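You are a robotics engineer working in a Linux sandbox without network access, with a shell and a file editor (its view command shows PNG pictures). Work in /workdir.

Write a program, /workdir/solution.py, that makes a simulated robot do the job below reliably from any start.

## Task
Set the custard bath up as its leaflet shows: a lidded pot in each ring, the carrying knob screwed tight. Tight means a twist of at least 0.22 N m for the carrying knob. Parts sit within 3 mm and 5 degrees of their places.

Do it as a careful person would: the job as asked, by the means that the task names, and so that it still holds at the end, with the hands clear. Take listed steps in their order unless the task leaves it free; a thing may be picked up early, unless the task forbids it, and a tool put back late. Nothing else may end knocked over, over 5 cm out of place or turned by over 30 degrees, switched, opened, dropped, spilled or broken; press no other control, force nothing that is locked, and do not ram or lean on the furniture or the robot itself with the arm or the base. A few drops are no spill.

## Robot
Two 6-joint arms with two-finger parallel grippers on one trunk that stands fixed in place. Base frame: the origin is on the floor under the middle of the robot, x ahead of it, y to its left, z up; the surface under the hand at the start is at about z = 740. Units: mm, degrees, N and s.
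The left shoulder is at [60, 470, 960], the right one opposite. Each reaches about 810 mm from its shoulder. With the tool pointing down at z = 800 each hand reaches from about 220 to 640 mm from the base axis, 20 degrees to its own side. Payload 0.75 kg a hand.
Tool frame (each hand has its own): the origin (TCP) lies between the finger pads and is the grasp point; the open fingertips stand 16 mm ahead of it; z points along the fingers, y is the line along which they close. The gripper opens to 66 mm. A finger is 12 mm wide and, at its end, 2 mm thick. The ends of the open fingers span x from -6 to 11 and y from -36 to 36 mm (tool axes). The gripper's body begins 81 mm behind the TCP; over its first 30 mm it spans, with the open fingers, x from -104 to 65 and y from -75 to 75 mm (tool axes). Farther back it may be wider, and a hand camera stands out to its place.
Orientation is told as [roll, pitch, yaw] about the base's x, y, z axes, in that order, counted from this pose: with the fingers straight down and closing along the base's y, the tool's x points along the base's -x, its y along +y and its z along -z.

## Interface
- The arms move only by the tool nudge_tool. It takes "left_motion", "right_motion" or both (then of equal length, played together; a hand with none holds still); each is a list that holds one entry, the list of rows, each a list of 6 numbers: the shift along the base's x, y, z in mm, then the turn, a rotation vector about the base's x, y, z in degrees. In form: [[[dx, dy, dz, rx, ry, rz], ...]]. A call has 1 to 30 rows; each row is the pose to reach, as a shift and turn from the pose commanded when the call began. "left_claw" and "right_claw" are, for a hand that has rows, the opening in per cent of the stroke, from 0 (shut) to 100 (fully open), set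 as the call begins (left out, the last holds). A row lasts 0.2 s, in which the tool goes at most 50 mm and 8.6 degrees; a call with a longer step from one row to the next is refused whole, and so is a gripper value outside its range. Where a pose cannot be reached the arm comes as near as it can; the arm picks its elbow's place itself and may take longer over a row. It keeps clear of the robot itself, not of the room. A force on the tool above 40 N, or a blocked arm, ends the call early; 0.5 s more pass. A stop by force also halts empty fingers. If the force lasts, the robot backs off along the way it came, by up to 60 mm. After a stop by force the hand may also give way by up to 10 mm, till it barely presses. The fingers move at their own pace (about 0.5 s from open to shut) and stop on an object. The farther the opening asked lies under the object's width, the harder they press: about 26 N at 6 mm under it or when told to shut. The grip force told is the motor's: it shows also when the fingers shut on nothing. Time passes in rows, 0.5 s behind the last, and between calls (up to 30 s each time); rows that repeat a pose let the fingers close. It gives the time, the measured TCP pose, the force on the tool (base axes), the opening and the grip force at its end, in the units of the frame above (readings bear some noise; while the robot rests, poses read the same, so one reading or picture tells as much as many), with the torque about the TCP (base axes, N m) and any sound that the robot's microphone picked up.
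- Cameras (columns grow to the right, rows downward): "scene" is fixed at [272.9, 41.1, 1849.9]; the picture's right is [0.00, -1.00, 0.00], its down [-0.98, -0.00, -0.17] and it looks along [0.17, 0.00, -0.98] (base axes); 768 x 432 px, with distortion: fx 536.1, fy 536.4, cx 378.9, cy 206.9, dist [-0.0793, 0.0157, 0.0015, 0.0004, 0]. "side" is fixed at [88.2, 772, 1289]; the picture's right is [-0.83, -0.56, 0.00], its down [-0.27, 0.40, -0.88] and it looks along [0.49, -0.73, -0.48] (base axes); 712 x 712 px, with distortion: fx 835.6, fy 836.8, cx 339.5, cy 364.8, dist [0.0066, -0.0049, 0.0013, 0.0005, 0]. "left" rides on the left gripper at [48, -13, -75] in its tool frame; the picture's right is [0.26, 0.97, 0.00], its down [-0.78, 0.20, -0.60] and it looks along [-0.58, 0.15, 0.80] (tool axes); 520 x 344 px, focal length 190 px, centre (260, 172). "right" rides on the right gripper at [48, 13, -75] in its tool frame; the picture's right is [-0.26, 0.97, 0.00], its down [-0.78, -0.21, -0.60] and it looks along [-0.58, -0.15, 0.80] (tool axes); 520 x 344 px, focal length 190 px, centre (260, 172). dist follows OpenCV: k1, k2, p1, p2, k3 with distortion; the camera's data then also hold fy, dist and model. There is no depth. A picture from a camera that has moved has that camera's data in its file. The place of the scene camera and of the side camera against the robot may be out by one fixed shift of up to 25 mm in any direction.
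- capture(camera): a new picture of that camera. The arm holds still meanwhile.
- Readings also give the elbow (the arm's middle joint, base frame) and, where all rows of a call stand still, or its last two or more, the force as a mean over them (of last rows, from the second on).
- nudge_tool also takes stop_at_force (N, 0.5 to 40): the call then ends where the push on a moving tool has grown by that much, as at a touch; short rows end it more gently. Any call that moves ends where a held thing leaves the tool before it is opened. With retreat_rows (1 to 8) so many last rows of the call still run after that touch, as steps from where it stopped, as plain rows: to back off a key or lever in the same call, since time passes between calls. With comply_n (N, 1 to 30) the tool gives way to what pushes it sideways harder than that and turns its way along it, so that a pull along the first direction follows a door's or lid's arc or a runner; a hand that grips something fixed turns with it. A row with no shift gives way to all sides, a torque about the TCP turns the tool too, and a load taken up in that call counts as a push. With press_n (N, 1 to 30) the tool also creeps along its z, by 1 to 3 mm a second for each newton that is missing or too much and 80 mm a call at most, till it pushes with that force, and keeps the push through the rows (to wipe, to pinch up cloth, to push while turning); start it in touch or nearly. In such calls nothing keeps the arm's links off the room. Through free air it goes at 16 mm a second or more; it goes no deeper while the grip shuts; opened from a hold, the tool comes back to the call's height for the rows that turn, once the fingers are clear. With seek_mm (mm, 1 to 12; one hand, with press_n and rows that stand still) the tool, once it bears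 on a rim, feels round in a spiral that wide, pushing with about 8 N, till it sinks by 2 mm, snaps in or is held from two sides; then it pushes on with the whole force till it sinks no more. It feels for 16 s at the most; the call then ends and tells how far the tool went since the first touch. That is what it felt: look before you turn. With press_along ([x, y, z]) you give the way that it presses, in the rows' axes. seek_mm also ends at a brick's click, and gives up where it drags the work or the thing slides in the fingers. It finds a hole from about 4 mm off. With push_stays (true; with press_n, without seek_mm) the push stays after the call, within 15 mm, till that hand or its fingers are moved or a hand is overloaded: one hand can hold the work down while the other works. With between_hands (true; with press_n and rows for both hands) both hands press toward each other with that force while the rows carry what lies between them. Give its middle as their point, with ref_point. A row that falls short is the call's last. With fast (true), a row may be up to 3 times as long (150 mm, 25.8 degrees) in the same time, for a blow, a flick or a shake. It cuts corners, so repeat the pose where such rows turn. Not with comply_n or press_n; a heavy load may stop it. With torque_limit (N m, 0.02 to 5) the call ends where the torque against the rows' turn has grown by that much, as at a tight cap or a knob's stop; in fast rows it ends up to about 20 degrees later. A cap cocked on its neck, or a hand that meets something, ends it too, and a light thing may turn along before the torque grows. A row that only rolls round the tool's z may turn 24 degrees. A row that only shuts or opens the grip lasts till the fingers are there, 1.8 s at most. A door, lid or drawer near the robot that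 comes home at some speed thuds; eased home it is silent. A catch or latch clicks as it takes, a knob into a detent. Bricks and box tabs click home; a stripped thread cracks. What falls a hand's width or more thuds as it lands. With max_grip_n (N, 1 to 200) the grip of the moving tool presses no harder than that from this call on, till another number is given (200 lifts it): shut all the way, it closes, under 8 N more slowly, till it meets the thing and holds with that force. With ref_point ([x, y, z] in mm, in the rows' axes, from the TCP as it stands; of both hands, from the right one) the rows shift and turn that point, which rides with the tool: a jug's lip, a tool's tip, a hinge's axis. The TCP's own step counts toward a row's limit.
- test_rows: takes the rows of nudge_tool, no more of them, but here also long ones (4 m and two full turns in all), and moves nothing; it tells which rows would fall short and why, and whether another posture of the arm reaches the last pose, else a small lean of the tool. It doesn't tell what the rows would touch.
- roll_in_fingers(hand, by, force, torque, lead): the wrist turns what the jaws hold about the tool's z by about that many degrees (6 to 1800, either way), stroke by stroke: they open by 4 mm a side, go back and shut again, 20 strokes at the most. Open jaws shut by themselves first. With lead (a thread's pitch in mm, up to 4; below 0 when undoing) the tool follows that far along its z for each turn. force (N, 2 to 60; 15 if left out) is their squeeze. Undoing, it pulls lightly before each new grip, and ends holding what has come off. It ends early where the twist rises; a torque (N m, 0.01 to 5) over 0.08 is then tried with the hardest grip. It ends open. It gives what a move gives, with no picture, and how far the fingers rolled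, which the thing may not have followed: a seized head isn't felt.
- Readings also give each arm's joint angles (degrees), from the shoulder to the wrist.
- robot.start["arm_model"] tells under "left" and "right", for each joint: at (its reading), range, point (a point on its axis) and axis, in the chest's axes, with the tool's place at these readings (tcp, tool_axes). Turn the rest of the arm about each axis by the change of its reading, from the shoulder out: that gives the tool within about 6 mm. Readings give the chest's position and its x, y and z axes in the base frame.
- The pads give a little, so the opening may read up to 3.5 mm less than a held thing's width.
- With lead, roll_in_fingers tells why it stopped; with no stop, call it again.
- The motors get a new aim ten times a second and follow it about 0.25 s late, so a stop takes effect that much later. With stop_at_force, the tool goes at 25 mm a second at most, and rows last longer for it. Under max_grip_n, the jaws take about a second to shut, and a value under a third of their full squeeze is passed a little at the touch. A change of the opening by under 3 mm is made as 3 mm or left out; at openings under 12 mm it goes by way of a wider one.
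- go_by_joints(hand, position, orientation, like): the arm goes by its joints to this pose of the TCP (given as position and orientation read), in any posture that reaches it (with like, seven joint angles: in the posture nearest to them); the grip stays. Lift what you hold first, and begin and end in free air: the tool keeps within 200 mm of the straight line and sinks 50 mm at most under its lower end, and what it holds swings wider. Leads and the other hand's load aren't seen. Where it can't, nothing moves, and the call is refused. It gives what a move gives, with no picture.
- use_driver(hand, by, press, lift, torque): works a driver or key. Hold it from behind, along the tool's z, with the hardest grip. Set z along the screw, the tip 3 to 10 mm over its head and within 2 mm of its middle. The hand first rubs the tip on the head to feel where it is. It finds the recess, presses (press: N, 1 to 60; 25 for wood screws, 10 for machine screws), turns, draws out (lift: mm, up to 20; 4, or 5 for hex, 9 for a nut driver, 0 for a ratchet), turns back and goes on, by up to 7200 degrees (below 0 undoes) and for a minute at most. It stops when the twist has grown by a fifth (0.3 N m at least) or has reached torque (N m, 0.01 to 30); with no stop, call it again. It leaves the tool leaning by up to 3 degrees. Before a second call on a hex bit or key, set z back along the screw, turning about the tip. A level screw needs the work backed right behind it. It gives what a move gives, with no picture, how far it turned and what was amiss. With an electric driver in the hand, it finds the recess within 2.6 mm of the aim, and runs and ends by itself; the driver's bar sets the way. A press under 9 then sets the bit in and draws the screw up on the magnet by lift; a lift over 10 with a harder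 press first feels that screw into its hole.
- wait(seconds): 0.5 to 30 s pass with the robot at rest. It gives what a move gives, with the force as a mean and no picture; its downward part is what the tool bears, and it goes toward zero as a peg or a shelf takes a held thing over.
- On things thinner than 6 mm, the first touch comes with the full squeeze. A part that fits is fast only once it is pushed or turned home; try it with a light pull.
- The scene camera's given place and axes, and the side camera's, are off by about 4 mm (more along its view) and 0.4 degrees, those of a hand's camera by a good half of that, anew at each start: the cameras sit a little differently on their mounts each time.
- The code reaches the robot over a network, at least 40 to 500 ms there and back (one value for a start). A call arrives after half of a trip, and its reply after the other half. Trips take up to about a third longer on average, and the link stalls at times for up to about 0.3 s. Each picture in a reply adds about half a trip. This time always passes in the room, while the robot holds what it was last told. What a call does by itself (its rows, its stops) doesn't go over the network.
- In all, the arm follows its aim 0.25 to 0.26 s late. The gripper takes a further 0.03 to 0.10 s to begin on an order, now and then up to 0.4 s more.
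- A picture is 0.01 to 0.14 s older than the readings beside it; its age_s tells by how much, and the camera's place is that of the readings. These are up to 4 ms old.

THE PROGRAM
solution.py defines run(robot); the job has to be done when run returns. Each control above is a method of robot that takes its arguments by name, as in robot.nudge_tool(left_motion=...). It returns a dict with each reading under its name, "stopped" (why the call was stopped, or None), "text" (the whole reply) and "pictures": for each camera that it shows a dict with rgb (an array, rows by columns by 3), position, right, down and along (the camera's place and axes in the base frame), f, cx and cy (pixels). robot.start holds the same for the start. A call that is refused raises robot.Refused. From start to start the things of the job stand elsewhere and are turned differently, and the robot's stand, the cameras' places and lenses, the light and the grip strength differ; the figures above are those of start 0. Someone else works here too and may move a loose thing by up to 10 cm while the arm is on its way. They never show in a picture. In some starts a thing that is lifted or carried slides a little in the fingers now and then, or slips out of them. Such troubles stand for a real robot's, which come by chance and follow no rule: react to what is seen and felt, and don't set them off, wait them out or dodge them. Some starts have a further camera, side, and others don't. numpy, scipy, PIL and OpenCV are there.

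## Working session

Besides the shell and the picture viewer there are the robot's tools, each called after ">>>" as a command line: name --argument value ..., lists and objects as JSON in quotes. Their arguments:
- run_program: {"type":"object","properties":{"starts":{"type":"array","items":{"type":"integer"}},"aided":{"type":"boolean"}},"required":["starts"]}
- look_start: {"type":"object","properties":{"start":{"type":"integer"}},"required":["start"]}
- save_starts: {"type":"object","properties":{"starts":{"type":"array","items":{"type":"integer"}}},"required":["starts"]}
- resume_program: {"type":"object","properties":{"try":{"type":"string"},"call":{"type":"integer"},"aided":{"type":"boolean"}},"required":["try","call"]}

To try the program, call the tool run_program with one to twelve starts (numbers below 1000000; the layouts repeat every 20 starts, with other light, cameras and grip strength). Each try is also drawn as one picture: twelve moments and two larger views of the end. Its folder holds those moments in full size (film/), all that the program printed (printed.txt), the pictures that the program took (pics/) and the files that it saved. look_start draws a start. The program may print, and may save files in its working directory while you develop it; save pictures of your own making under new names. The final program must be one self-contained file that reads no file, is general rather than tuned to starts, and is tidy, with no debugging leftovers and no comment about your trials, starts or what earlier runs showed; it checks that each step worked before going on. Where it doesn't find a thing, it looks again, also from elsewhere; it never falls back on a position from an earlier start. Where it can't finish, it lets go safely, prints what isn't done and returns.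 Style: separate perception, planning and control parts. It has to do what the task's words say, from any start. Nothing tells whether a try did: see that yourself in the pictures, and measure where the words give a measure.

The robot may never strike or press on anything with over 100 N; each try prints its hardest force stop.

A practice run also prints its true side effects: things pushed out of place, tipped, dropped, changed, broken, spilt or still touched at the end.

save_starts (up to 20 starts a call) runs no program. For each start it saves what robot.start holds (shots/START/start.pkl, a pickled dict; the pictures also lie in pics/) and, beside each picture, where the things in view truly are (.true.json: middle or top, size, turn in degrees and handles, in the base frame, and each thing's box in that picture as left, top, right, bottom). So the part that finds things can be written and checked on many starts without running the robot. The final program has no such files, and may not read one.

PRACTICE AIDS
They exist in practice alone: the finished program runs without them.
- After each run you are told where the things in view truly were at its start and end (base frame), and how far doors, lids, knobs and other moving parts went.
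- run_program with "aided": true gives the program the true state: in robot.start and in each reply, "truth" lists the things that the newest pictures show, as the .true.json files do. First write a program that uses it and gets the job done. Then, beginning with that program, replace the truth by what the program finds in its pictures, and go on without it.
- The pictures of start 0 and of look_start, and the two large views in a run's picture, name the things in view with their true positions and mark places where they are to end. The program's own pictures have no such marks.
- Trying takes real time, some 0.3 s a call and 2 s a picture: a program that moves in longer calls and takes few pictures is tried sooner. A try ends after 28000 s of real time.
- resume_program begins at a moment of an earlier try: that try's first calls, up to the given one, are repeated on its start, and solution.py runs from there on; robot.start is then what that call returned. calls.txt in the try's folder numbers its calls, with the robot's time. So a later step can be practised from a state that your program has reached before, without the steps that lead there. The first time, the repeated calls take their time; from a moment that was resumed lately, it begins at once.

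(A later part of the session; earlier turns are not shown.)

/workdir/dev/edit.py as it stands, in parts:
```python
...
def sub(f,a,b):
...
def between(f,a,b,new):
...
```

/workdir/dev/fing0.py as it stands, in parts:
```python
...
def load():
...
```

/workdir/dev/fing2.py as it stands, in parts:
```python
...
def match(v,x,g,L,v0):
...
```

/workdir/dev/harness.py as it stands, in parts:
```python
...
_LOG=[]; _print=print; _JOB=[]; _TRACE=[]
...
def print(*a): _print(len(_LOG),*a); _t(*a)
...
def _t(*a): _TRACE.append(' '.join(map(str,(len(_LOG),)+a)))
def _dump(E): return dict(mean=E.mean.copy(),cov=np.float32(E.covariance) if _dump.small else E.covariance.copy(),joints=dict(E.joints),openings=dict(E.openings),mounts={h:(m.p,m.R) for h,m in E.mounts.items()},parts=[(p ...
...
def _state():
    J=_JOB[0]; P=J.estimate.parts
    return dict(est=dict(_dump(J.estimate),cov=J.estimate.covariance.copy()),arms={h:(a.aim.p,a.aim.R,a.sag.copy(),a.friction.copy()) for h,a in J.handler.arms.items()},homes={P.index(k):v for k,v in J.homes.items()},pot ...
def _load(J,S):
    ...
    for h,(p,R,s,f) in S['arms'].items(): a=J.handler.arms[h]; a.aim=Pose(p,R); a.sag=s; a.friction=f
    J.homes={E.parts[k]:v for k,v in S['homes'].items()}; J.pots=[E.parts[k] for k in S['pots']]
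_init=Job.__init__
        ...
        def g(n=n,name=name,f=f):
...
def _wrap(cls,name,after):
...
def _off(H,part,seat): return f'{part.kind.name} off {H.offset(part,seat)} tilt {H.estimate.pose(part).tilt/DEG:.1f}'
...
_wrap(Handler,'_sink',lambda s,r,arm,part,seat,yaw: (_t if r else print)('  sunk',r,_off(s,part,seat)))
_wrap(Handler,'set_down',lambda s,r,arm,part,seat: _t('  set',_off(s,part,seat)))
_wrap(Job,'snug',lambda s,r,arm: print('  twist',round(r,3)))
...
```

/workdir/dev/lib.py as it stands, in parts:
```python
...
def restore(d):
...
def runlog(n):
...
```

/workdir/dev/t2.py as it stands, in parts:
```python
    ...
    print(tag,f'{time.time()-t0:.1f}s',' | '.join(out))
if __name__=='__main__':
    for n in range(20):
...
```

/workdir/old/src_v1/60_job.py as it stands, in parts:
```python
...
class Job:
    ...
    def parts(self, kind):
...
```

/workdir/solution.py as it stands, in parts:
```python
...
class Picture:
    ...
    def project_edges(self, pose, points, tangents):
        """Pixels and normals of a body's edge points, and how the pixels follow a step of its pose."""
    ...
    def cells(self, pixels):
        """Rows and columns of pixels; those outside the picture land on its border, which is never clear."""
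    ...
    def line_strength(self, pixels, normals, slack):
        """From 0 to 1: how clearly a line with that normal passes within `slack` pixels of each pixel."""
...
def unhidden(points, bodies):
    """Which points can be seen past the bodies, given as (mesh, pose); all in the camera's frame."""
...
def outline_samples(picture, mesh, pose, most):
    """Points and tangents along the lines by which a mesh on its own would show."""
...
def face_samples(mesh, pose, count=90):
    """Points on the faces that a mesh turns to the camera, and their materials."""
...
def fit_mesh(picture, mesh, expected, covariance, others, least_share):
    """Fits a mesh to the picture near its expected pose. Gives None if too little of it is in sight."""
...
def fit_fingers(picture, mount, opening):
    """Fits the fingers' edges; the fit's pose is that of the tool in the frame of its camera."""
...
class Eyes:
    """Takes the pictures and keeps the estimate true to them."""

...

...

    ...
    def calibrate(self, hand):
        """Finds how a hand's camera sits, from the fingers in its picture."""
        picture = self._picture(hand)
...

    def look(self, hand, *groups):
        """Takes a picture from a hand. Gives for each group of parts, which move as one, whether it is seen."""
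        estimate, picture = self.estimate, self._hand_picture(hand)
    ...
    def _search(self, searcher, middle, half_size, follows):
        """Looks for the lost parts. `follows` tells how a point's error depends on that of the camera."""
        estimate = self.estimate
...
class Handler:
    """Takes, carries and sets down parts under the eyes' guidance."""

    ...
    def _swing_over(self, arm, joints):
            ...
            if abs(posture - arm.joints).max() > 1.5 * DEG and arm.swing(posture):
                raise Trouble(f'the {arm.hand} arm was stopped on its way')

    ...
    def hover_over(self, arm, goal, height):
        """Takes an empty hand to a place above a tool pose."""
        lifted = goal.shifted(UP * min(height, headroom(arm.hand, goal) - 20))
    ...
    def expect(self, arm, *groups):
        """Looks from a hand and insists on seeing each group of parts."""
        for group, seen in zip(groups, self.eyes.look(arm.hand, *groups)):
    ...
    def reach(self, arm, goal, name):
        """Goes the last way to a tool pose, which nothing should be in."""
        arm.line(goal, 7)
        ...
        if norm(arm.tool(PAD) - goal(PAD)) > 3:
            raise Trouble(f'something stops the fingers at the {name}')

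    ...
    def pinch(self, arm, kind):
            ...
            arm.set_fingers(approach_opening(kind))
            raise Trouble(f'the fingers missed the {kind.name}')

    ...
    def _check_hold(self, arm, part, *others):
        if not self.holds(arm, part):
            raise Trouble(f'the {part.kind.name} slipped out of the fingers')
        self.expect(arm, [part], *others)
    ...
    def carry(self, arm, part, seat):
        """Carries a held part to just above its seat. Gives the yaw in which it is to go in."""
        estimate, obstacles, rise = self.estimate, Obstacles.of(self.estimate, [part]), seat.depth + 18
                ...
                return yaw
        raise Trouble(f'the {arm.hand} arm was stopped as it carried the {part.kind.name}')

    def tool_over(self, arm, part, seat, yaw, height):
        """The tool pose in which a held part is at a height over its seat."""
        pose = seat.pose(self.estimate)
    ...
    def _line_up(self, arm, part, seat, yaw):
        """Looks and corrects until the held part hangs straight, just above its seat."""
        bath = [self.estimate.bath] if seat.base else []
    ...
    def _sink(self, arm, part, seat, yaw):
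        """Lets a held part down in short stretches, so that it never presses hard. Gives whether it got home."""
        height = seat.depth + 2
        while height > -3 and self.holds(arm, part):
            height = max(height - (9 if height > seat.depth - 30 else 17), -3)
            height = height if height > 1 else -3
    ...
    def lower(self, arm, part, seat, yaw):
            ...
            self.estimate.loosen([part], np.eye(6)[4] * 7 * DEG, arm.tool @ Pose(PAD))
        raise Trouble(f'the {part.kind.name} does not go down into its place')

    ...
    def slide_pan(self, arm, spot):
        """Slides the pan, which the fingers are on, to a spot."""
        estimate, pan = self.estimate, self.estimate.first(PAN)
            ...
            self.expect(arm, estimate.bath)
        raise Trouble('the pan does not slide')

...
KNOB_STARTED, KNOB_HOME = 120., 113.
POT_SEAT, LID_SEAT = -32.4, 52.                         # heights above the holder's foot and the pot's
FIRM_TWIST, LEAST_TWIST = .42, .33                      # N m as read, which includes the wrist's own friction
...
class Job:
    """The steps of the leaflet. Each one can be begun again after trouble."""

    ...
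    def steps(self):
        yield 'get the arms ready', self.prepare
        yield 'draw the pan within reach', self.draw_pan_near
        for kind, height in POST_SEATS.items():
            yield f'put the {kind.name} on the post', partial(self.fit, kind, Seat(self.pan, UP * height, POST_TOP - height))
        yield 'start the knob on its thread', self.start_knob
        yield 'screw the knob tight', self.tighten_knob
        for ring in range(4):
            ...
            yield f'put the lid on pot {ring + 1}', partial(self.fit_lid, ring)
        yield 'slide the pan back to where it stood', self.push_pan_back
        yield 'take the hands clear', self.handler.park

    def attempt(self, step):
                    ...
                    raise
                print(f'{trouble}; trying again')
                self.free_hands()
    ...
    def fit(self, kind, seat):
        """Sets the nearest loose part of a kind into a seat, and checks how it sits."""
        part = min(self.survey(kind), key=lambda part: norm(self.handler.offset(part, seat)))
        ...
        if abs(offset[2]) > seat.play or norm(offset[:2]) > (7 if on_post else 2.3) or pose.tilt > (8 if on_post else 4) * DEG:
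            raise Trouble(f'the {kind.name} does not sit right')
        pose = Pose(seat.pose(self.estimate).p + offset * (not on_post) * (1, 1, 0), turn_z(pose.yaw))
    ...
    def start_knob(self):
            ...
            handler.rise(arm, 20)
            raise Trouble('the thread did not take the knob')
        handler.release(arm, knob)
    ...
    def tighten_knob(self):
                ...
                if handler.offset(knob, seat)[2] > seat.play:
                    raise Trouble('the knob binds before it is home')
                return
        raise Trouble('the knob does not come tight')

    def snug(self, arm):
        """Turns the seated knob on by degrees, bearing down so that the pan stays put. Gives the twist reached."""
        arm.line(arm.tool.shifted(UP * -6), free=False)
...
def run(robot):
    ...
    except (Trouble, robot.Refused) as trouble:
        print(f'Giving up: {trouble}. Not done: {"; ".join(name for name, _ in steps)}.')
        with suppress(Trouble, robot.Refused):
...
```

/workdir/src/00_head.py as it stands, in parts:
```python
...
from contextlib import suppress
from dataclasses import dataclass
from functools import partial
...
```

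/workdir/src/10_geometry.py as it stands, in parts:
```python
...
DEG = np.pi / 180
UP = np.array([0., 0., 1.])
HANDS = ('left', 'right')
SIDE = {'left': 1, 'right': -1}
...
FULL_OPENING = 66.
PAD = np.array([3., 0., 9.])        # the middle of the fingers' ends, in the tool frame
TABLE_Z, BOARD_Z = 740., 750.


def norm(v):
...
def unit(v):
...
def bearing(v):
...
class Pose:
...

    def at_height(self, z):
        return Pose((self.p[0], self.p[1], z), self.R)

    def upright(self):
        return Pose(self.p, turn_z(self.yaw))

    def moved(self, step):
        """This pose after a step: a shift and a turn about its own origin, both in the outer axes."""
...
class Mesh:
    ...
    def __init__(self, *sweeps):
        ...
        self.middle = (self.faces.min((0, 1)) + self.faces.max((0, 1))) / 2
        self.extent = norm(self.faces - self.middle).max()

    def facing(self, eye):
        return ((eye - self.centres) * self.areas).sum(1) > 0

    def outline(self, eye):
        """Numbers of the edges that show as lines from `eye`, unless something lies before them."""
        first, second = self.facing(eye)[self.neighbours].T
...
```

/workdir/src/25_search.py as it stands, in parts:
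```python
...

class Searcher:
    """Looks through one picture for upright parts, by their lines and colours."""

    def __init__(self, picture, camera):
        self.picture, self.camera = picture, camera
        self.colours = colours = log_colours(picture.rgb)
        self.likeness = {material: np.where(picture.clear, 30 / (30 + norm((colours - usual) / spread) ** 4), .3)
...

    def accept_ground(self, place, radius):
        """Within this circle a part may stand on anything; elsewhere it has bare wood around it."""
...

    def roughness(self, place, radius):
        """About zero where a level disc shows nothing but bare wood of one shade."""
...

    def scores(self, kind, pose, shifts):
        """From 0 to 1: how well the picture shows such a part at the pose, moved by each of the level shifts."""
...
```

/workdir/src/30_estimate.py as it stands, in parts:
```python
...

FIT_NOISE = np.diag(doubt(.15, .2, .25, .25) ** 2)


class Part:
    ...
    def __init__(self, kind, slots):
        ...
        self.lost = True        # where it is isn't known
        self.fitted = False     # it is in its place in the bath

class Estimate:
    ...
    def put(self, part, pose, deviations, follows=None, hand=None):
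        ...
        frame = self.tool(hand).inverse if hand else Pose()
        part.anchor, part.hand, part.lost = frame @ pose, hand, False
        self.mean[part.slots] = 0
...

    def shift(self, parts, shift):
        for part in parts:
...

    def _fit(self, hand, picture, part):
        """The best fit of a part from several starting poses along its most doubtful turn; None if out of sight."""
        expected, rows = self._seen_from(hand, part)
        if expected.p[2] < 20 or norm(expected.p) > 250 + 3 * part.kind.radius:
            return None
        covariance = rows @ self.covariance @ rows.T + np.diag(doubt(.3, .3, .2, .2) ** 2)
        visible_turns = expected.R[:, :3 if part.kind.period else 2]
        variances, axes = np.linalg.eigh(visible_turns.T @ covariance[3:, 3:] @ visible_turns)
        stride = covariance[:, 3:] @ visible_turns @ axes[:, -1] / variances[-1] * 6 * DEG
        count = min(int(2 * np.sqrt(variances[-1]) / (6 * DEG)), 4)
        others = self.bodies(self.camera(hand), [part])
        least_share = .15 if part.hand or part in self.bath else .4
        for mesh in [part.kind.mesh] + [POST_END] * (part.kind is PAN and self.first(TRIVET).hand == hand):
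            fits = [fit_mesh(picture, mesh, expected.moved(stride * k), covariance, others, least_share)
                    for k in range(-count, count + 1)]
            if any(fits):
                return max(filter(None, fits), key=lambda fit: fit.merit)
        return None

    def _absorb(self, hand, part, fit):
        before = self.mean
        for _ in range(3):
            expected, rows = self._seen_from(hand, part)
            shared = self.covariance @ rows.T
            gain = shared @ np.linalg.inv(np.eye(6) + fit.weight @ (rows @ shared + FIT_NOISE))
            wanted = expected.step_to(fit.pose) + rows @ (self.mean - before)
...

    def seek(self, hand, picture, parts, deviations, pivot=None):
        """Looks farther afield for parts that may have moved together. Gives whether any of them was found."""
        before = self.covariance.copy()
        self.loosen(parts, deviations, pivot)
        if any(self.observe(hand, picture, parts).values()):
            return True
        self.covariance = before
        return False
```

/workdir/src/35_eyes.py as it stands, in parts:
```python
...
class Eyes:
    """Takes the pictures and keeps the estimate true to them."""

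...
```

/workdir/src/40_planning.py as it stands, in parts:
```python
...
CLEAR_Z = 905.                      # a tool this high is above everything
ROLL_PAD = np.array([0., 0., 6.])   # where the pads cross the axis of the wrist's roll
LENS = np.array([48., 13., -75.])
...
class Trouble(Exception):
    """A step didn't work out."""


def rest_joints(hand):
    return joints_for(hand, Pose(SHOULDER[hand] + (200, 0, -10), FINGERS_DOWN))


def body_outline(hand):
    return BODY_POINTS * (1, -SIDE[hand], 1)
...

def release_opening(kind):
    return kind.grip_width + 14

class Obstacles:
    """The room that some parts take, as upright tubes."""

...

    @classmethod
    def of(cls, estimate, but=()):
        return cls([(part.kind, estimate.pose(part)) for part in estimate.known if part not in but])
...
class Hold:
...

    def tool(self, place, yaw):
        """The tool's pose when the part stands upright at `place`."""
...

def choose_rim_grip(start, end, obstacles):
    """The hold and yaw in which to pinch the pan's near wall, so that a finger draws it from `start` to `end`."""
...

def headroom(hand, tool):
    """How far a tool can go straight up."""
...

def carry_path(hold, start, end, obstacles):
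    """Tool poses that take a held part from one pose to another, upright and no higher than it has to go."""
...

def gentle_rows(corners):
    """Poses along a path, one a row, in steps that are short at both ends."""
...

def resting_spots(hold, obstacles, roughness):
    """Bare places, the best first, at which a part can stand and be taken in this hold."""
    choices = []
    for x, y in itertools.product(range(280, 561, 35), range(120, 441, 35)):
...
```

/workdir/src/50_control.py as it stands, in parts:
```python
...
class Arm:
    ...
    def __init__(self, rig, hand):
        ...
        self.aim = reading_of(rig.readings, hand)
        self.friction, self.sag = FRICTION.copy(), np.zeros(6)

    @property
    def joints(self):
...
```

View /workdir/dev/a.png

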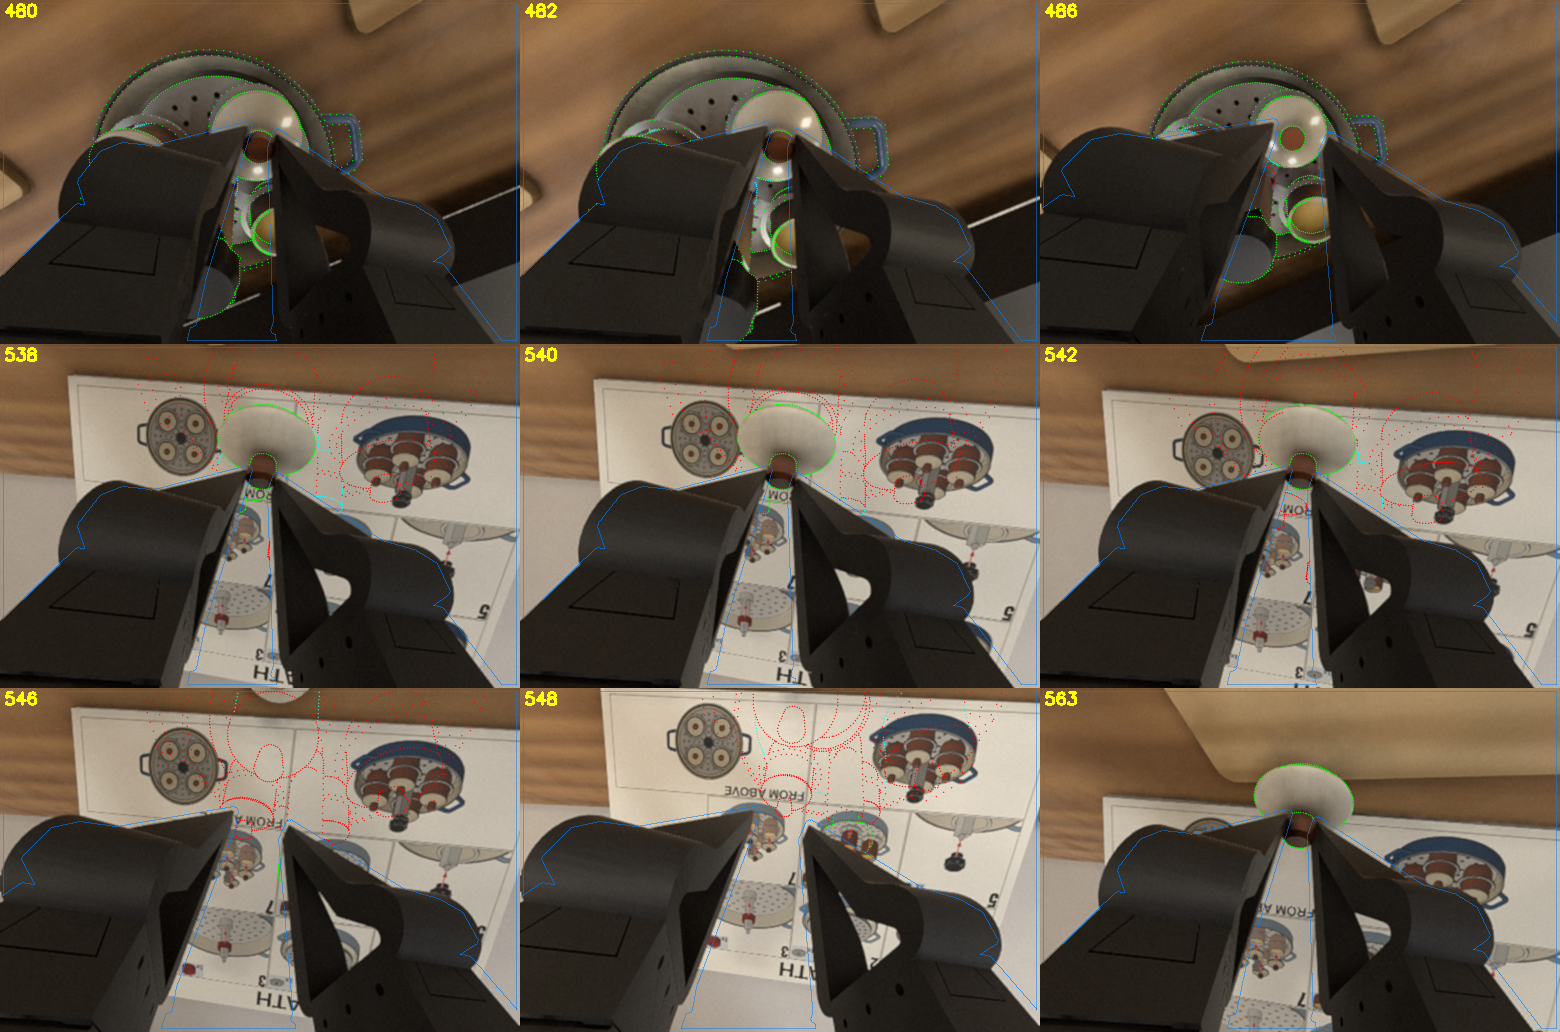

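```bash
cd /workdir/dev && cat > t3.py <<'EOF'
from lib import *
import os
def scenes(run):
    f=f'/workdir/dev/cache/{run}.pkl'
    if not os.path.exists(f):
        s,L=runlog(run); os.makedirs('/workdir/dev/cache',exist_ok=True)
        pickle.dump([(i+1,e['reply']['pictures']['scene']) for i,e in enumerate(L) if e['args'].get('camera')=='scene'],open(f,'wb'))
    return pickle.load(open(f,'rb'))
if __name__=='__main__':
  ims=[]
  for n in (1,2,3,4,6,7,8,9):
    S=scenes(f'017_start{n}'); out=[]
    for i,shot in [S[0]]+(S[-12:] if n==8 else S[-7:-4]):
        pic=Picture(shot); R=Searcher(pic,pic.given_pose); F=R.find(PAN,TABLE_MIDDLE+UP*740,TABLE_HALF)
        t=[f for f in F if abs(f.pose.p[1]+20)<50 and f.pose.p[0]<600][:1]; o=[f for f in F if f not in t][:1]
        out.append(f"{i}: "+(f"{t[0].score:.2f} y{t[0].pose.yaw/DEG:.0f}" if t else '--')+(f"/{o[0].score:.2f}" if o else ''))
    print(n,' | '.join(out)); ims.append(cv2.resize(np.uint8(shot['rgb'])[180:340,310:470,::-1],None,fx=2,fy=2,interpolation=cv2.INTER_CUBIC))
  cv2.imwrite('a.png',np.vstack([np.hstack(ims[:4]),np.hstack(ims[4:])]))
EOF
python t3.py
```

```text
1 5: 0.79 y88/0.51 | 422: 0.65 y88/0.48 | 448: 0.65 y88/0.47 | 474: 0.66 y88/0.48
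2 5: 0.84 y100/0.48 | 447: 0.70 y92/0.46 | 474: 0.71 y92/0.46 | 501: 0.69 y92/0.44
3 5: 0.83 y96/0.48 | 358: 0.77 y96/0.48 | 375: 0.78 y96/0.48 | 407: 0.74 y92/0.48
4 5: 0.85 y100/0.50 | 432: 0.70 y96/0.50 | 457: 0.71 y96/0.49 | 485: 0.71 y96/0.50
6 5: 0.82 y96/0.48 | 447: 0.70 y96/0.46 | 472: 0.69 y96/0.46 | 498: 0.63 y96/0.46
7 5: 0.80 y96/0.49 | 465: 0.69 y92/0.46 | 490: 0.70 y92/0.46 | 521: 0.69 y92/0.46
8 5: 0.79 y84/0.47 | 412: 0.60 y80/0.48 | 439: 0.60 y80/0.47 | 465: 0.60 y80/0.48 | 490: 0.61 y80/0.47 | 516: 0.60 y80/0.47 | 551: 0.61 y80/0.49 | 568: 0.61 y80/0.46 | 597: 0.60 y80/0.47 | 616: 0.60 y80/0.47 | 624: 0.61 y80/0.47 | 625: 0.60 y80/0.47 | 626: 0.60 y80/0.47
9 5: 0.85 y88/0.50 | 446: 0.68 y92/0.46 | 472: 0.68 y92/0.46 | 500: 0.68 y92/0.46
```

View /workdir/dev/a.png

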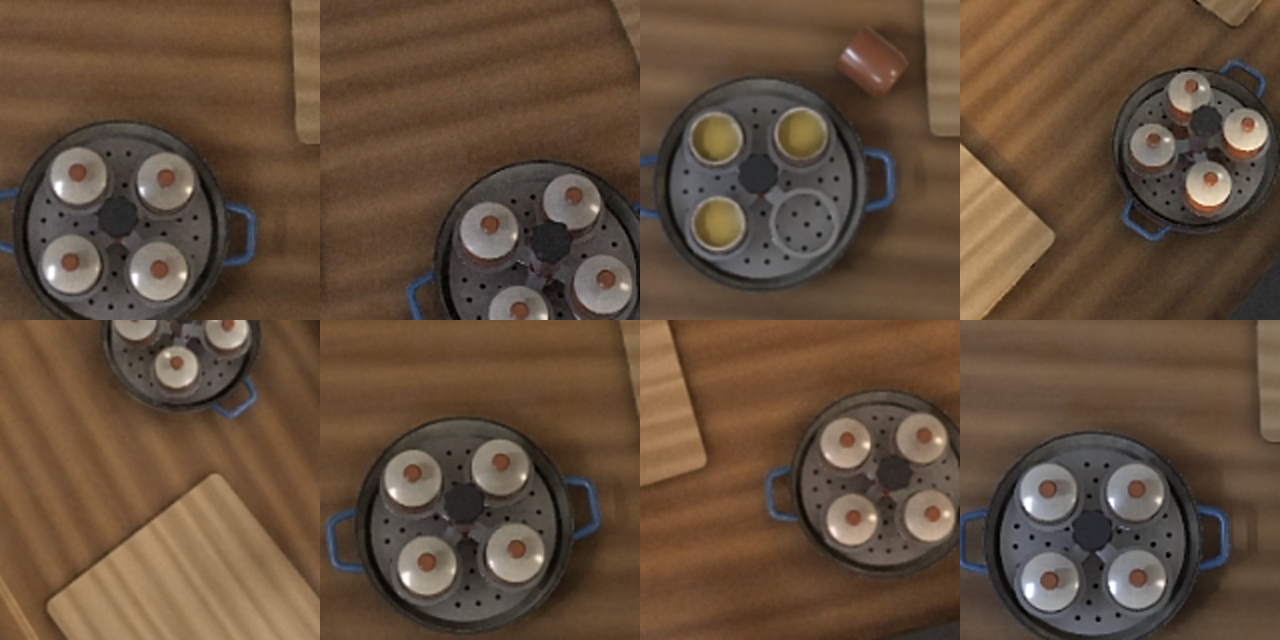

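```bash
cd /workdir/dev && cat > sink.py <<'EOF'
"""per sink stretch: offset of held part from its aim, in (radial, tangential, z)"""
from lib import *
import re
np.set_printoptions(precision=1)
acc={}
for d in sorted(glob.glob(f'/workdir/runs/{sys.argv[1]}_*')):
    s,L=pickle.load(open(d+'/log.pkl','rb')); T=open(d+'/trace.txt').read().split('\n'); a=None
    for l in T:
        m=re.match(r'(\d+) +(lined|sunk \w+|set) (\w+) off \[(.*)\]',l)
        if not m: continue
        n,w,k,o=int(m[1]),m[2],m[3],np.array(m[4].split(),float)
        if w=='lined': a=n; o0=o; continue
        e=L[a-1]; E=restore(e['obs'][-1]['before']); E.mean=e['obs'][-1]['after']; h=e['args']['camera']; p=next(p for p in E.parts if p.hand==h)
        seat=E.pose(p).p-o0; r=unit((seat-SHOULDER[h])*(1,1,0)); F=np.array([r,np.cross(UP,r),UP])
        if w=='set':
            if k in('pot','lid'): acc.setdefault(k+' set',[]).append(F@o)
            continue
        rows=[]
        for i in range(a,n):
            mv=L[i].get('move')
            if mv: got=(E.tool(h,mv['end'])@E.grip(p)).p; aim=(E.tool(h,mv['path'][-1])@E.grip(p)).p; rows.append(np.r_[(F@(got-seat)),got[2]-aim[2]])
        if k in('pot','lid'):
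            acc.setdefault(k+' last',[]).append(rows[-1]); acc.setdefault(k+' before',[]).append(rows[-2] if len(rows)>1 else np.r_[F@o0,0])
        elif k in sys.argv[2:]: print(d[-7:],k,w[5:6],'lean',(F@E.tool(h).R[:,2])[:2].round(1),(F@o0)[:2],*rows[:4])
for k,v in acc.items(): print(k,len(v),np.mean(v,0),np.std(v,0))
EOF
python sink.py 017 sleeve trivet holder
```

```text
_start1 trivet T lean [0.3 0.2] [ 0.6 -0.9] [ -2.   -0.6 111.1  -0.4] [ -1.8  -0.1 102.6   0.1] [-0.3 -0.4 92.9 -0.6] [-0.8  0.1 83.6 -0.9]
_start1 sleeve T lean [0.4 0.2] [-0.2 -0.1] [-0.5 -0.3 85.1  0.6] [-0.6 -0.7 75.8  0.4] [-0.8 -0.3 68.2  1.7] [-0.1 -0.9 57.3 -0.2]
_start1 holder T lean [0.1 0. ] [-0.8 -0.2] [-0.9 -0.1 67.3 -2.2] [-1.3  0.4 60.1 -0.4] [-0.5 -0.  49.6 -1.9] [-0.5  0.1 42.2 -0.3]
_start2 trivet T lean [ 0.3 -0.2] [0.1 0.9] [ -1.4   0.7 111.4  -0. ] [ -0.5   1.  101.8  -0.7] [ 0.3  0.8 94.9  1.4] [-0.1  0.6 84.5  0.1]
_start2 sleeve F lean [0.4 0.2] [1.  0.3] [ 0.1  0.6 85.5  1.1] [ 0.1 -1.3 76.2  0.7] [ 1.2 -0.3 74.3  7.9]
_start2 sleeve T lean [0.4 0.2] [-0.5  0.2] [-0.6  0.3 85.9  1.4] [ 0.   0.2 77.   1.5] [ 0.2  0.4 67.7  1.2] [-0.2 -0.4 58.7  1.2]
_start2 holder T lean [0.1 0. ] [-1.2 -0.4] [-0.3 -0.1 67.9 -1.6] [-0.6 -0.4 59.3 -1.2] [-0.1  0.2 50.3 -1.2] [-0.5  0.5 41.9 -0.7]
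_start3 trivet T lean [0.2 0.2] [ 0.3 -0.8] [  0.4  -0.6 110.5  -1. ] [  1.2  -0.1 102.8   0.3] [ 1.1  0.1 92.3 -1.2] [-0.   0.2 83.9 -0.6]
_start3 sleeve T lean [ 0.4 -0.1] [-0.4  1.5] [ 0.4 -0.2 85.6  1.1] [-1.9  0.7 75.2 -0.3] [-1.1  0.5 67.1  0.6] [-0.9  0.7 57.5 -0.1]
_start3 holder T lean [0.1 0. ] [ 0.  -1.3] [-1.8 -1.2 69.1 -0.4] [-0.4 -0.2 59.6 -0.9] [-0.9  0.4 49.  -2.5] [-1.   0.3 41.7 -0.8]
_start4 trivet T lean [ 0.2 -0.3] [ 0.5 -0.6] [  0.5   0.9 109.8  -1.6] [ -0.2  -0.2 102.5   0.1] [ 0.1  0.4 93.8  0.4] [-0.1  0.8 84.5 -0. ]
_start4 sleeve T lean [ 0.4 -0.2] [0.6 0.7] [ 0.7 -0.5 85.1  0.6] [ 0.3 -0.4 76.2  0.7] [ 0.1  0.4 67.5  1. ] [-0.5  0.8 57.3 -0.2]
_start4 holder T lean [ 0.  -0.1] [-0.6  0.7] [-0.6 -0.8 67.8 -1.7] [-0.4 -0.1 58.3 -2.2] [-0.1 -0.  51.1 -0.4] [-0.3  0.2 42.7  0.1]
_start6 trivet T lean [0.3 0.2] [-0.6 -0.6] [  0.1  -0.7 110.   -1.5] [ -1.   -0.3 101.5  -1. ] [-0.7  0.4 92.9 -0.6] [-0.5  0.3 83.6 -0.9]
_start6 sleeve F lean [ 0.4 -0.2] [ 0.9 -0.3] [-1.   0.3 85.2  0.7] [-1.3 -0.3 76.   0.5] [ 1.1 -0.3 74.1  7.6]
_start6 sleeve F lean [ 0.4 -0.2] [0.2 0.5] [-0.4 -0.3 85.5  1.1] [ 0.3  0.3 76.2  0.7] [ 1.  -0.5 73.8  7.4]
_start6 sleeve T lean [ 0.4 -0.2] [-0.2  0.4] [ 0.4 -0.4 85.6  1.1] [-1.4 -0.1 74.7 -0.8] [-1.3 -0.1 66.4 -0.1] [-1.4  0.3 57.3 -0.2]
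_start6 holder T lean [0.1 0.1] [ 1.2 -0.1] [-0.1  0.1 66.7 -2.9] [ 0.7 -0.1 61.5  1. ] [ 0.   0.1 51.  -0.6] [-0.2  0.3 41.6 -0.9]
_start7 trivet T lean [ 0.3 -0.2] [-0.   0.6] [ -2.4  -1.4 109.1  -2.4] [ -1.   -0.2 100.9  -1.6] [-0.3  0.7 93.4 -0.1] [-0.   0.8 85.7  1.2]
_start7 sleeve F lean [ 0.4 -0.2] [0.2 0.1] [-0.   0.1 84.2 -0.2] [ 0.2  0.1 74.8 -0.7] [ 1.7 -0.4 72.7  6.2]
_start7 sleeve T lean [ 0.5 -0.2] [0.3 1.1] [-1.4  0.7 83.6 -0.9] [-1.6  0.2 75.2 -0.3] [-0.3 -0.1 66.2 -0.3] [-0.4 -0.  56.7 -0.8]
_start7 holder T lean [0.1 0.1] [-0.8  0.1] [ 1.1 -1.  69.  -0.5] [ 0.5  0.3 58.5 -2. ] [ 0.4  0.7 51.1 -0.4] [ 0.4  0.5 42.5 -0. ]
_start8 trivet T lean [0.3 0.2] [-0.7  1.3] [ -0.9   0.4 108.9  -2.6] [ -0.8   0.7 100.5  -2. ] [-0.5  0.5 91.3 -2.2] [-0.8 -0.1 82.9 -1.5]
_start8 sleeve T lean [ 0.4 -0.2] [ 0.2 -0.7] [ 0.4  0.  84.1 -0.4] [ 0.1  0.4 74.3 -1.2] [-0.   0.4 66.2 -0.3] [ 0.4 -0.3 57.6  0.1]
_start8 holder T lean [0.1 0. ] [-1.   0.3] [-1.6  0.1 68.6 -0.9] [ 0.3 -0.3 59.2 -1.3] [-0.1 -0.4 50.5 -1. ] [-0.2 -0.4 40.8 -1.6]
_start9 trivet T lean [ 0.2 -0.2] [-0.6  0.1] [ -1.5  -0.9 110.3  -1.2] [ -0.8   1.5 102.   -0.5] [-0.4  1.1 92.8 -0.7] [-0.3  0.9 84.2 -0.4]
_start9 sleeve T lean [ 0.4 -0.2] [1.2 0.5] [-0.   0.2 84.  -0.5] [-0.7  0.1 75.1 -0.3] [-0.7  0.3 64.4 -2. ] [-0.7  0.3 55.9 -1.5]
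_start9 holder T lean [0.1 0.1] [-0.6 -0.9] [ 0.5 -0.8 68.8 -0.7] [-0.6 -0.2 59.  -1.5] [-0.7  0.4 50.9 -0.6] [-1.   0.6 42.1 -0.4]
pot last 34 [ 1.  -0.2 -0.3  2.7] [0.6 0.5 0.3 0.3]
pot before 34 [-0.7 -0.2  0.9 -0.5] [0.7 0.5 0.9 0.9]
pot set 34 [ 0.7  0.  -0. ] [1.  0.7 0.2]
lid last 30 [0.7 0.1 0.2 3.2] [0.8 0.7 0.6 0.6]
lid before 30 [-0.2  0.  10.5  0. ] [0.7 0.9 1.6 0. ]
lid set 29 [0.5 0.  0.6] [0.8 0.7 0.5]
```

```bash
cd /workdir/dev
cp -r ../src ../old/src_v2; cat > t.py <<'EOF'
from lib import *
M=pickle.load(open('/workdir/runs/017_start2/marks.pkl','rb'))[-1]; E=restore(M['est']); pan=E.parts[0]
O=Obstacles.of(E,[pan]); a=E.pose(pan).p; b=M['homes'][0]; yaw=bearing(b-a)
for hand in HANDS:
  for lean in (5,15,25):
    h=Hold.leaning(hand, PAN, lean*DEG, True, PAD + PAN.radius * tool_axes(0, lean*DEG, True)[0])
    for p in (a-12*heading(yaw),b):
        t=h.tool(p,yaw); body=t(body_outline(hand))
        print(hand,lean,t.p,joints_for(hand,t)/DEG,round(posture_cost(hand,t),1),np.array([O.gap(body),Obstacles([(PAN,Pose(p))]).gap(body),room_gap(body),O.gap(t(finger_outline(66))+UP*6)]))
EOF
python t.py; python ov.py 017_start8 3 1 8-20
```

```text
left 5 [218.53 -16.55 781.72] [-73.79  43.45  77.92   5.62  57.1  106.36] 0.1 [24.16 42.31 25.06 25.91]
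left 5 [429.24 -28.13 781.7 ] [-54.71  76.72  11.44   3.92  88.73 128.45] inf [ -4.34  42.31 114.78  -2.62]
left 15 [217.08 -16.47 780.93] [-77.7   42.38  81.59  18.11  53.36  94.92] 0.1 [38.08 59.89 11.74 24.91]
left 15 [427.79 -28.05 780.92] [-57.44  63.5   39.35  13.03  68.77 121.86] inf [-0.93 59.89 97.14 -8.1 ]
left 25 [215.78 -16.4  779.9 ] [-81.56  42.57  84.22  31.53  52.35  82.21] 0.2 [ 45.86  60.89 -12.04  24.12]
left 25 [426.49 -27.98 779.89] [-60.23  58.62  51.75  24.75  57.94 111.79] 1.6 [ -3.86  60.89  81.73 -12.73]
right 5 [218.53 -16.55 781.72] [  72.74   38.54   87.58   -6.09   52.81 -100.47] 0.1 [33.58 42.31 25.06 25.91]
right 5 [429.24 -28.13 781.7 ] [  51.53   55.98   53.04   -4.39   68.14 -123.79] 1.1 [ -4.34  42.31 114.78  -2.62]
right 15 [217.08 -16.47 780.93] [ 76.99  38.19  89.9  -19.19  50.89 -87.83] 0.1 [42.4  59.89 11.74 24.91]
right 15 [427.79 -28.05 780.92] [  54.59   51.88   62.65  -14.92   58.22 -115.18] 0.3 [-0.93 59.89 97.14 -8.1 ]
right 25 [215.78 -16.4  779.9 ] [ 81.13  39.07  91.33 -32.39  51.72 -74.85] 0.2 [ 47.08  60.89 -12.04  24.12]
right 25 [426.49 -27.98 779.89] [  57.71   49.68   69.83  -28.24   51.28 -103.03] 0.3 [ -3.86  60.89  81.73 -12.73]
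```

View /workdir/dev/a.png

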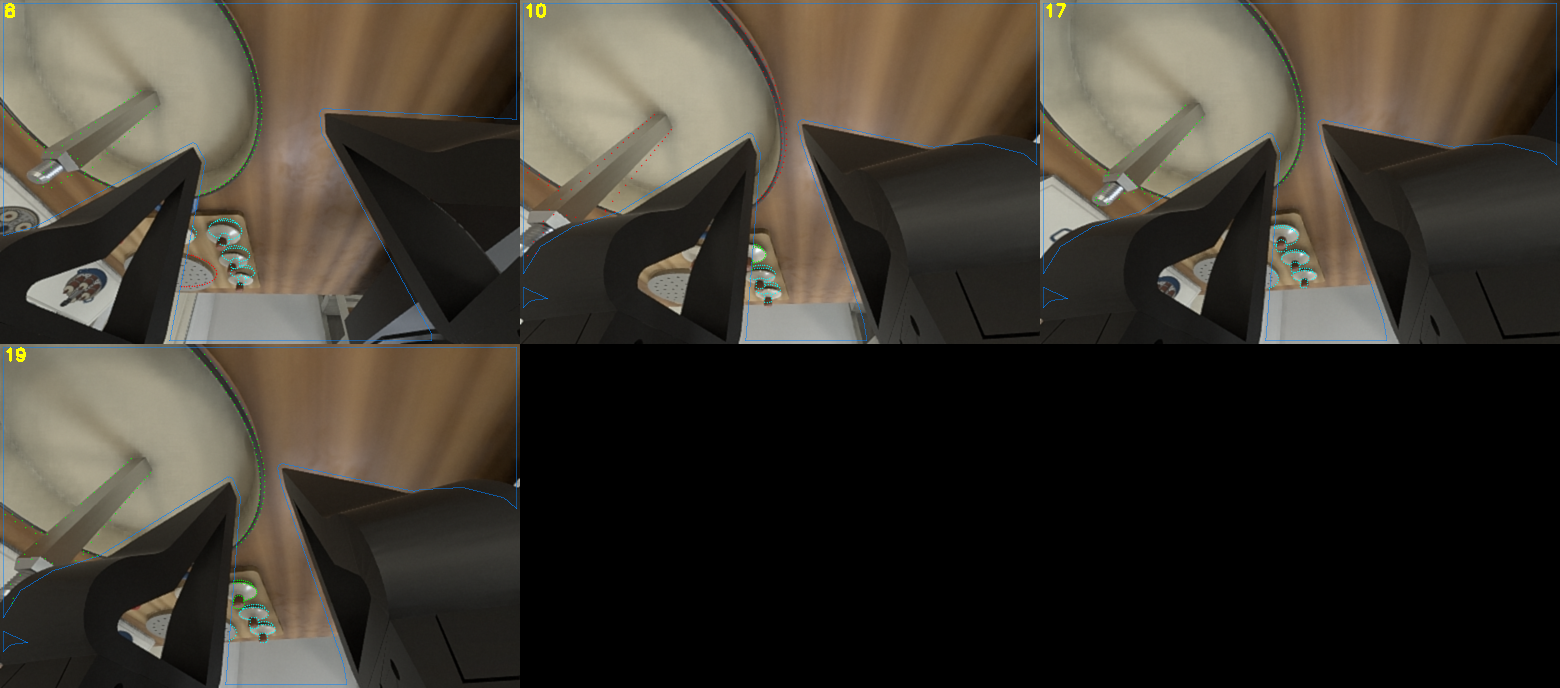

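```bash
cd /workdir/dev && python - <<'EOF'
from edit import *
# geometry
sub('10_geometry.py','''    def moved(self, step):''','''    def stance(self):
        """This pose without its turn about its own z; a slight tilt is left out too."""
        return Pose(self.p, turn(unit(np.cross(UP, self.R[:, 2])) * self.tilt * (self.tilt > SLIGHT_TILT)))

    def moved(self, step):''')
sub('10_geometry.py','''    def at_height(self, z):
        return Pose((self.p[0], self.p[1], z), self.R)

''','')
sub('10_geometry.py',"TABLE_Z, BOARD_Z = 740., 750.\n","TABLE_Z, BOARD_Z = 740., 750.\nSLIGHT_TILT = 5 * DEG\n")
sub('10_geometry.py',"        self.extent = norm(self.faces - self.middle).max()\n","""        self.extent = norm(self.faces - self.middle).max()
        self.corners = np.unique(self.faces[::2, ::3].reshape(-1, 3), axis=0)

    def resting(self, axes):
        \"\"\"The pose with these axes in which the mesh rests on the level zero, with its middle over the origin.\"\"\"
        return Pose(-np.r_[axes[:2] @ self.middle, (self.corners @ axes[2]).min()], axes)
""")
sub('00_head.py','import dataclass','import dataclass, replace')
sub('15_parts.py',"STOCK = ","LID_BY_ITS_RIM = replace(LID, grip_height=8, grip_width=51.5)\nSTOCK = ")

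# search
between('25_search.py','    def accept_ground','    def roughness','')
between('25_search.py','    def scores(self',None,'''    def novelties(self, earlier, kind, middle, half_size):
        """Places on a level rectangle, the likeliest first, where such a part has turned up since an earlier view."""
        xs, ys = (np.arange(-half, half, 3) for half in half_size)
        places = middle + np.stack(np.meshgrid(xs, ys, 0), -1)[:, :, 0]
        changed = norm(cv2.GaussianBlur(self.colours - earlier.colours, (0, 0), 1) / (.22, .1, .1)) > 1
        alike = np.max([self.likeness[material] for material in set(kind.mesh.materials)], axis=0)
        evidence = cv2.GaussianBlur((changed * alike)[self._cells(places)], (0, 0), kind.radius / 4)
        peaks = (evidence == cv2.dilate(evidence, np.ones((9, 9)))) & (evidence > max(.3 * evidence.max(), .01))
        return places[peaks][np.argsort(-evidence[peaks])]

    def scores(self, kind, pose, shifts, slack):
        """From 0 to 1: how well the picture shows such a part at the pose, moved by each of the level shifts."""
        mesh, seen = PAN_WITH_ANYTHING if kind is PAN else kind.mesh, self.camera.inverse @ pose
        moves = shifts @ self.camera.R[:2]
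        if seen.p[2] < 25:
            return np.zeros(len(shifts))

        def spots(points, tangents):
            pixels, normals, motion = self.picture.project_edges(seen, points, tangents)
            return pixels + np.einsum('nij,sj->sni', motion[..., :3], moves, optimize=True), normals

        lines = self.picture.line_strength(*spots(*outline_samples(self.picture, mesh, seen, 100)), slack)
        points, materials = face_samples(mesh, seen, 60)
        rows, columns = self.picture.cells(spots(points, points)[0])
        groups = {material: materials == material for material in set(materials)}
        colour = np.average([self.likeness[m][rows[:, g], columns[:, g]].mean(1) for m, g in groups.items()],
                            axis=0, weights=[np.sqrt(g.sum()) for g in groups.values()])
        scores = (lines.sum(1) / max(lines.shape[1], 1)) ** .6 * colour ** .4
        if self.on_bare_wood:
            ground = SPREAD_ON_DISC * (kind.radius + 14)
            ground = ground[unhidden(seen(ground), [(mesh, seen)])]
            bare = self.likeness['wood'][self.picture.cells(spots(ground, ground)[0])].sum(1) / max(len(ground), 1)
            scores *= (.3 + .7 * bare) ** (len(ground) / 100)
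        return scores

    def best_near(self, kind, pose, size, turns=(0,), slack=1):
        """The best sighting within a level square round a pose, turned by any of these angles."""
        step = 1.4 * slack ** .7 * norm(pose.p - self.camera.p) / self.picture.focal[0]
        axis = np.linspace(-size / 2, size / 2, max(int(size / step) + 1, 5))
        shifts = np.stack(np.meshgrid(axis, axis), -1).reshape(-1, 2)
        poses = [pose @ Pose(R=turn_z(angle)) for angle in turns]
        scores = np.array([self.scores(kind, turned, shifts, slack) for turned in poses])
        which, shift = np.unravel_index(scores.argmax(), scores.shape)
        return Sighting(poses[which].shifted(np.r_[shifts[shift], 0]), scores.max())

    def find(self, kind, middle, half_size):
        """Sightings of upright parts of a kind on a level rectangle, the best first."""
        size = min(.2 * norm(middle - self.camera.p), 2 * kind.radius + 10)
        xs, ys = (size * np.arange(-round(half / size), round(half / size) + 1) for half in half_size)
        turns = np.arange(0, kind.period, 10 * DEG) if kind is HOLDER else [0.]
        rough = [self.best_near(kind, Pose(middle + (x, y, 0)), size, turns) for x in xs for y in ys]
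        turns = np.arange(0, kind.period + 1e-6, 4 * DEG)
        fine = [self.best_near(kind, sighting.pose, max(size / 10, 8), turns)
                for sighting in best_first(rough)[:4 if kind.period else 16]]
        kept = []
        for sighting in best_first(fine):
            if all(norm(sighting.pose.p - other.pose.p) > 1.5 * kind.radius for other in kept):
                kept.append(sighting)
        return kept


def attitudes(kind):
    """Axes in which a part may come to rest after a fall, close enough together to begin a fit from."""
    tilts = np.arange(0, 61, 12) if kind in (TRIVET, HOLDER) else np.arange(0, 181, 15)
    turns = np.arange(0, 90, 10) * DEG if kind is HOLDER else [0]
    return [turn(heading(azimuth) * tilt) @ turn_z(angle) for tilt in tilts * DEG for angle in turns
            for azimuth in np.linspace(0, 2 * np.pi, int(19 * np.sin(tilt) + 1.01), endpoint=False)]


def settle(kind, pose, views, bodies):
    """Fits a part to several views from a rough pose. `bodies` gives the other things in a camera's frame."""
    supports = []
    for spread, view in itertools.product((1, .6, .3), views):
        covariance = np.diag(spread * np.repeat([5, 8 * DEG], 3)) ** 2
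        fit = fit_mesh(view.picture, kind.mesh, view.camera.inverse @ pose, covariance, bodies(view.camera), .25)
        pose = view.camera @ fit.pose if fit else pose
        supports.append(fit.support if fit else .3)
    scores = [view.best_near(kind, pose, 4).score for view in views]
    return Sighting(pose, np.mean(supports[-len(views):] + scores))
''')
sub('25_search.py','''class Searcher:
    """Looks through one picture for upright parts, by their lines and colours."""

    def __init__(self, picture, camera):
        self.picture, self.camera = picture, camera
''','''def best_first(sightings):
    return sorted(sightings, key=lambda sighting: -sighting.score)


class Searcher:
    """Looks through one picture for parts, by their lines and colours."""

    def __init__(self, picture, camera, on_bare_wood=True):
        self.picture, self.camera, self.on_bare_wood = picture, camera, on_bare_wood
''')

# estimate
sub('30_estimate.py',"        self.fitted = False     #","        self.fallen = False     # it is lost and may be lying any way up\n        self.fitted = False     #")
sub('30_estimate.py',"part.anchor, part.hand, part.lost = frame @ pose, hand, False","part.anchor, part.hand, part.lost, part.fallen = frame @ pose, hand, False, False")
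sub('30_estimate.py',"    def shift(self, parts, shift):",'''    def note_fall(self, part):
        self.put(part, self.pose(part), np.zeros(6))
        part.lost, part.fallen, part.fitted = True, True, False

    def shift(self, parts, shift):''')
between('30_estimate.py',"    def _fit(self","    def _absorb",'''    def _fit(self, hand, picture, part):
        """The best fit of a part from several starting poses along its doubtful turns; None if out of sight."""
        expected, rows = self._seen_from(hand, part)
        if expected.p[2] < 20 or norm(expected.p) > 220 + 2 * part.kind.radius:
            return None
        covariance = rows @ self.covariance @ rows.T + np.diag(doubt(.3, .3, .2, .2) ** 2)
        visible_turns, starts = expected.R[:, :3 if part.kind.period else 2], [expected]
        variances, axes = np.linalg.eigh(visible_turns.T @ covariance[3:, 3:] @ visible_turns)
        angle = (3 if part.kind in (PAN, HOLDER) else 6) * DEG
        for variance, axis in zip(variances, axes.T):
            stride = covariance[:, 3:] @ visible_turns @ axis / variance * angle
            count = min(int(2 * np.sqrt(variance) / angle), 4)
            starts += [expected.moved(stride * k) for k in range(-count, count + 1) if k]
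        others = self.bodies(self.camera(hand), [part])
        least_share = .15 if part.hand or part in self.bath else .4
        for mesh in [part.kind.mesh] + [POST_END] * (part.kind is PAN and self.first(TRIVET).hand == hand):
            fits = [fit_mesh(picture, mesh, start, covariance, others, least_share) for start in starts]
            if any(fits):
                return max(filter(None, fits), key=lambda fit: fit.merit)
        return None

''')
sub('30_estimate.py',"fit.weight @ (rows @ shared + FIT_NOISE))","fit.weight @ ((1 + FIT_RESERVE) * rows @ shared + FIT_NOISE))")
sub('30_estimate.py',"FIT_NOISE = np.diag(doubt(.15, .2, .25, .25) ** 2)\n","FIT_NOISE = np.diag(doubt(.15, .2, .25, .25) ** 2)\nFIT_RESERVE = .04       # the share of a variance that no single fit takes away, since it may have mistaken a line\n")
between('30_estimate.py',"    def seek(self",None,'''    def seek(self, hand, picture, parts, deviations, pivot=None):
        """Looks farther afield for parts that may have moved together. Gives whether they were found."""
        before = self.mean.copy(), self.covariance.copy()
        self.loosen(parts, deviations, pivot)
        if mostly_found(parts, self.observe(hand, picture, parts)):
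            return True
        self.mean, self.covariance = before
        return False


def mostly_found(parts, found):
    return sum(part.kind.radius * (1 if found[part] else -1) for part in parts if part in found) > 0
''')
EOF
cat > ../src/35_eyes.py <<'EOF'
TABLE_MIDDLE, TABLE_HALF, TABLE_BACK = np.array([460., 0., 0.]), (270, 560), 730
LEAST_SCORE = {PAN: .48, TRIVET: .58, LID: .57, SLEEVE: .55, POT: .56, KNOB: .65, HOLDER: .3}
LEAST_CLOSE_SCORE = .62
# How far a held part may slide and turn in the fingers: between any two pictures, and now and then.
GRIP_CREEP = np.r_[.5, .1, .5, np.array([.5, 1.2, .4]) * DEG]
GRIP_SLIDE = np.r_[3, .3, 3, np.array([3, 12, 2]) * DEG]


class Eyes:
    """Takes the pictures and keeps the estimate true to them."""

    def __init__(self, robot, estimate):
        self.robot, self.estimate = robot, estimate
        self.overview, self.last_shown = None, {}

    def _picture(self, camera):
        return Picture(self.robot.capture(camera=camera)['pictures'][camera])

    def _hand_picture(self, hand):
        picture = self._picture(hand)
        self.estimate.cover_fingers(hand, picture)
        return picture

    def calibrate(self, hand):
        """Finds how a hand's camera sits, from the fingers in its picture."""
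        picture = self._picture(hand)
        mount = tool_at(hand, self.estimate.joints[hand]).inverse @ picture.given_pose
        fit = fit_fingers(picture, mount, self.estimate.openings[hand])
        self.estimate.mounts[hand] = fit.pose.inverse
        return fit.support > .8

    # -- parts that are about where they are expected

    def look(self, hand, *groups):
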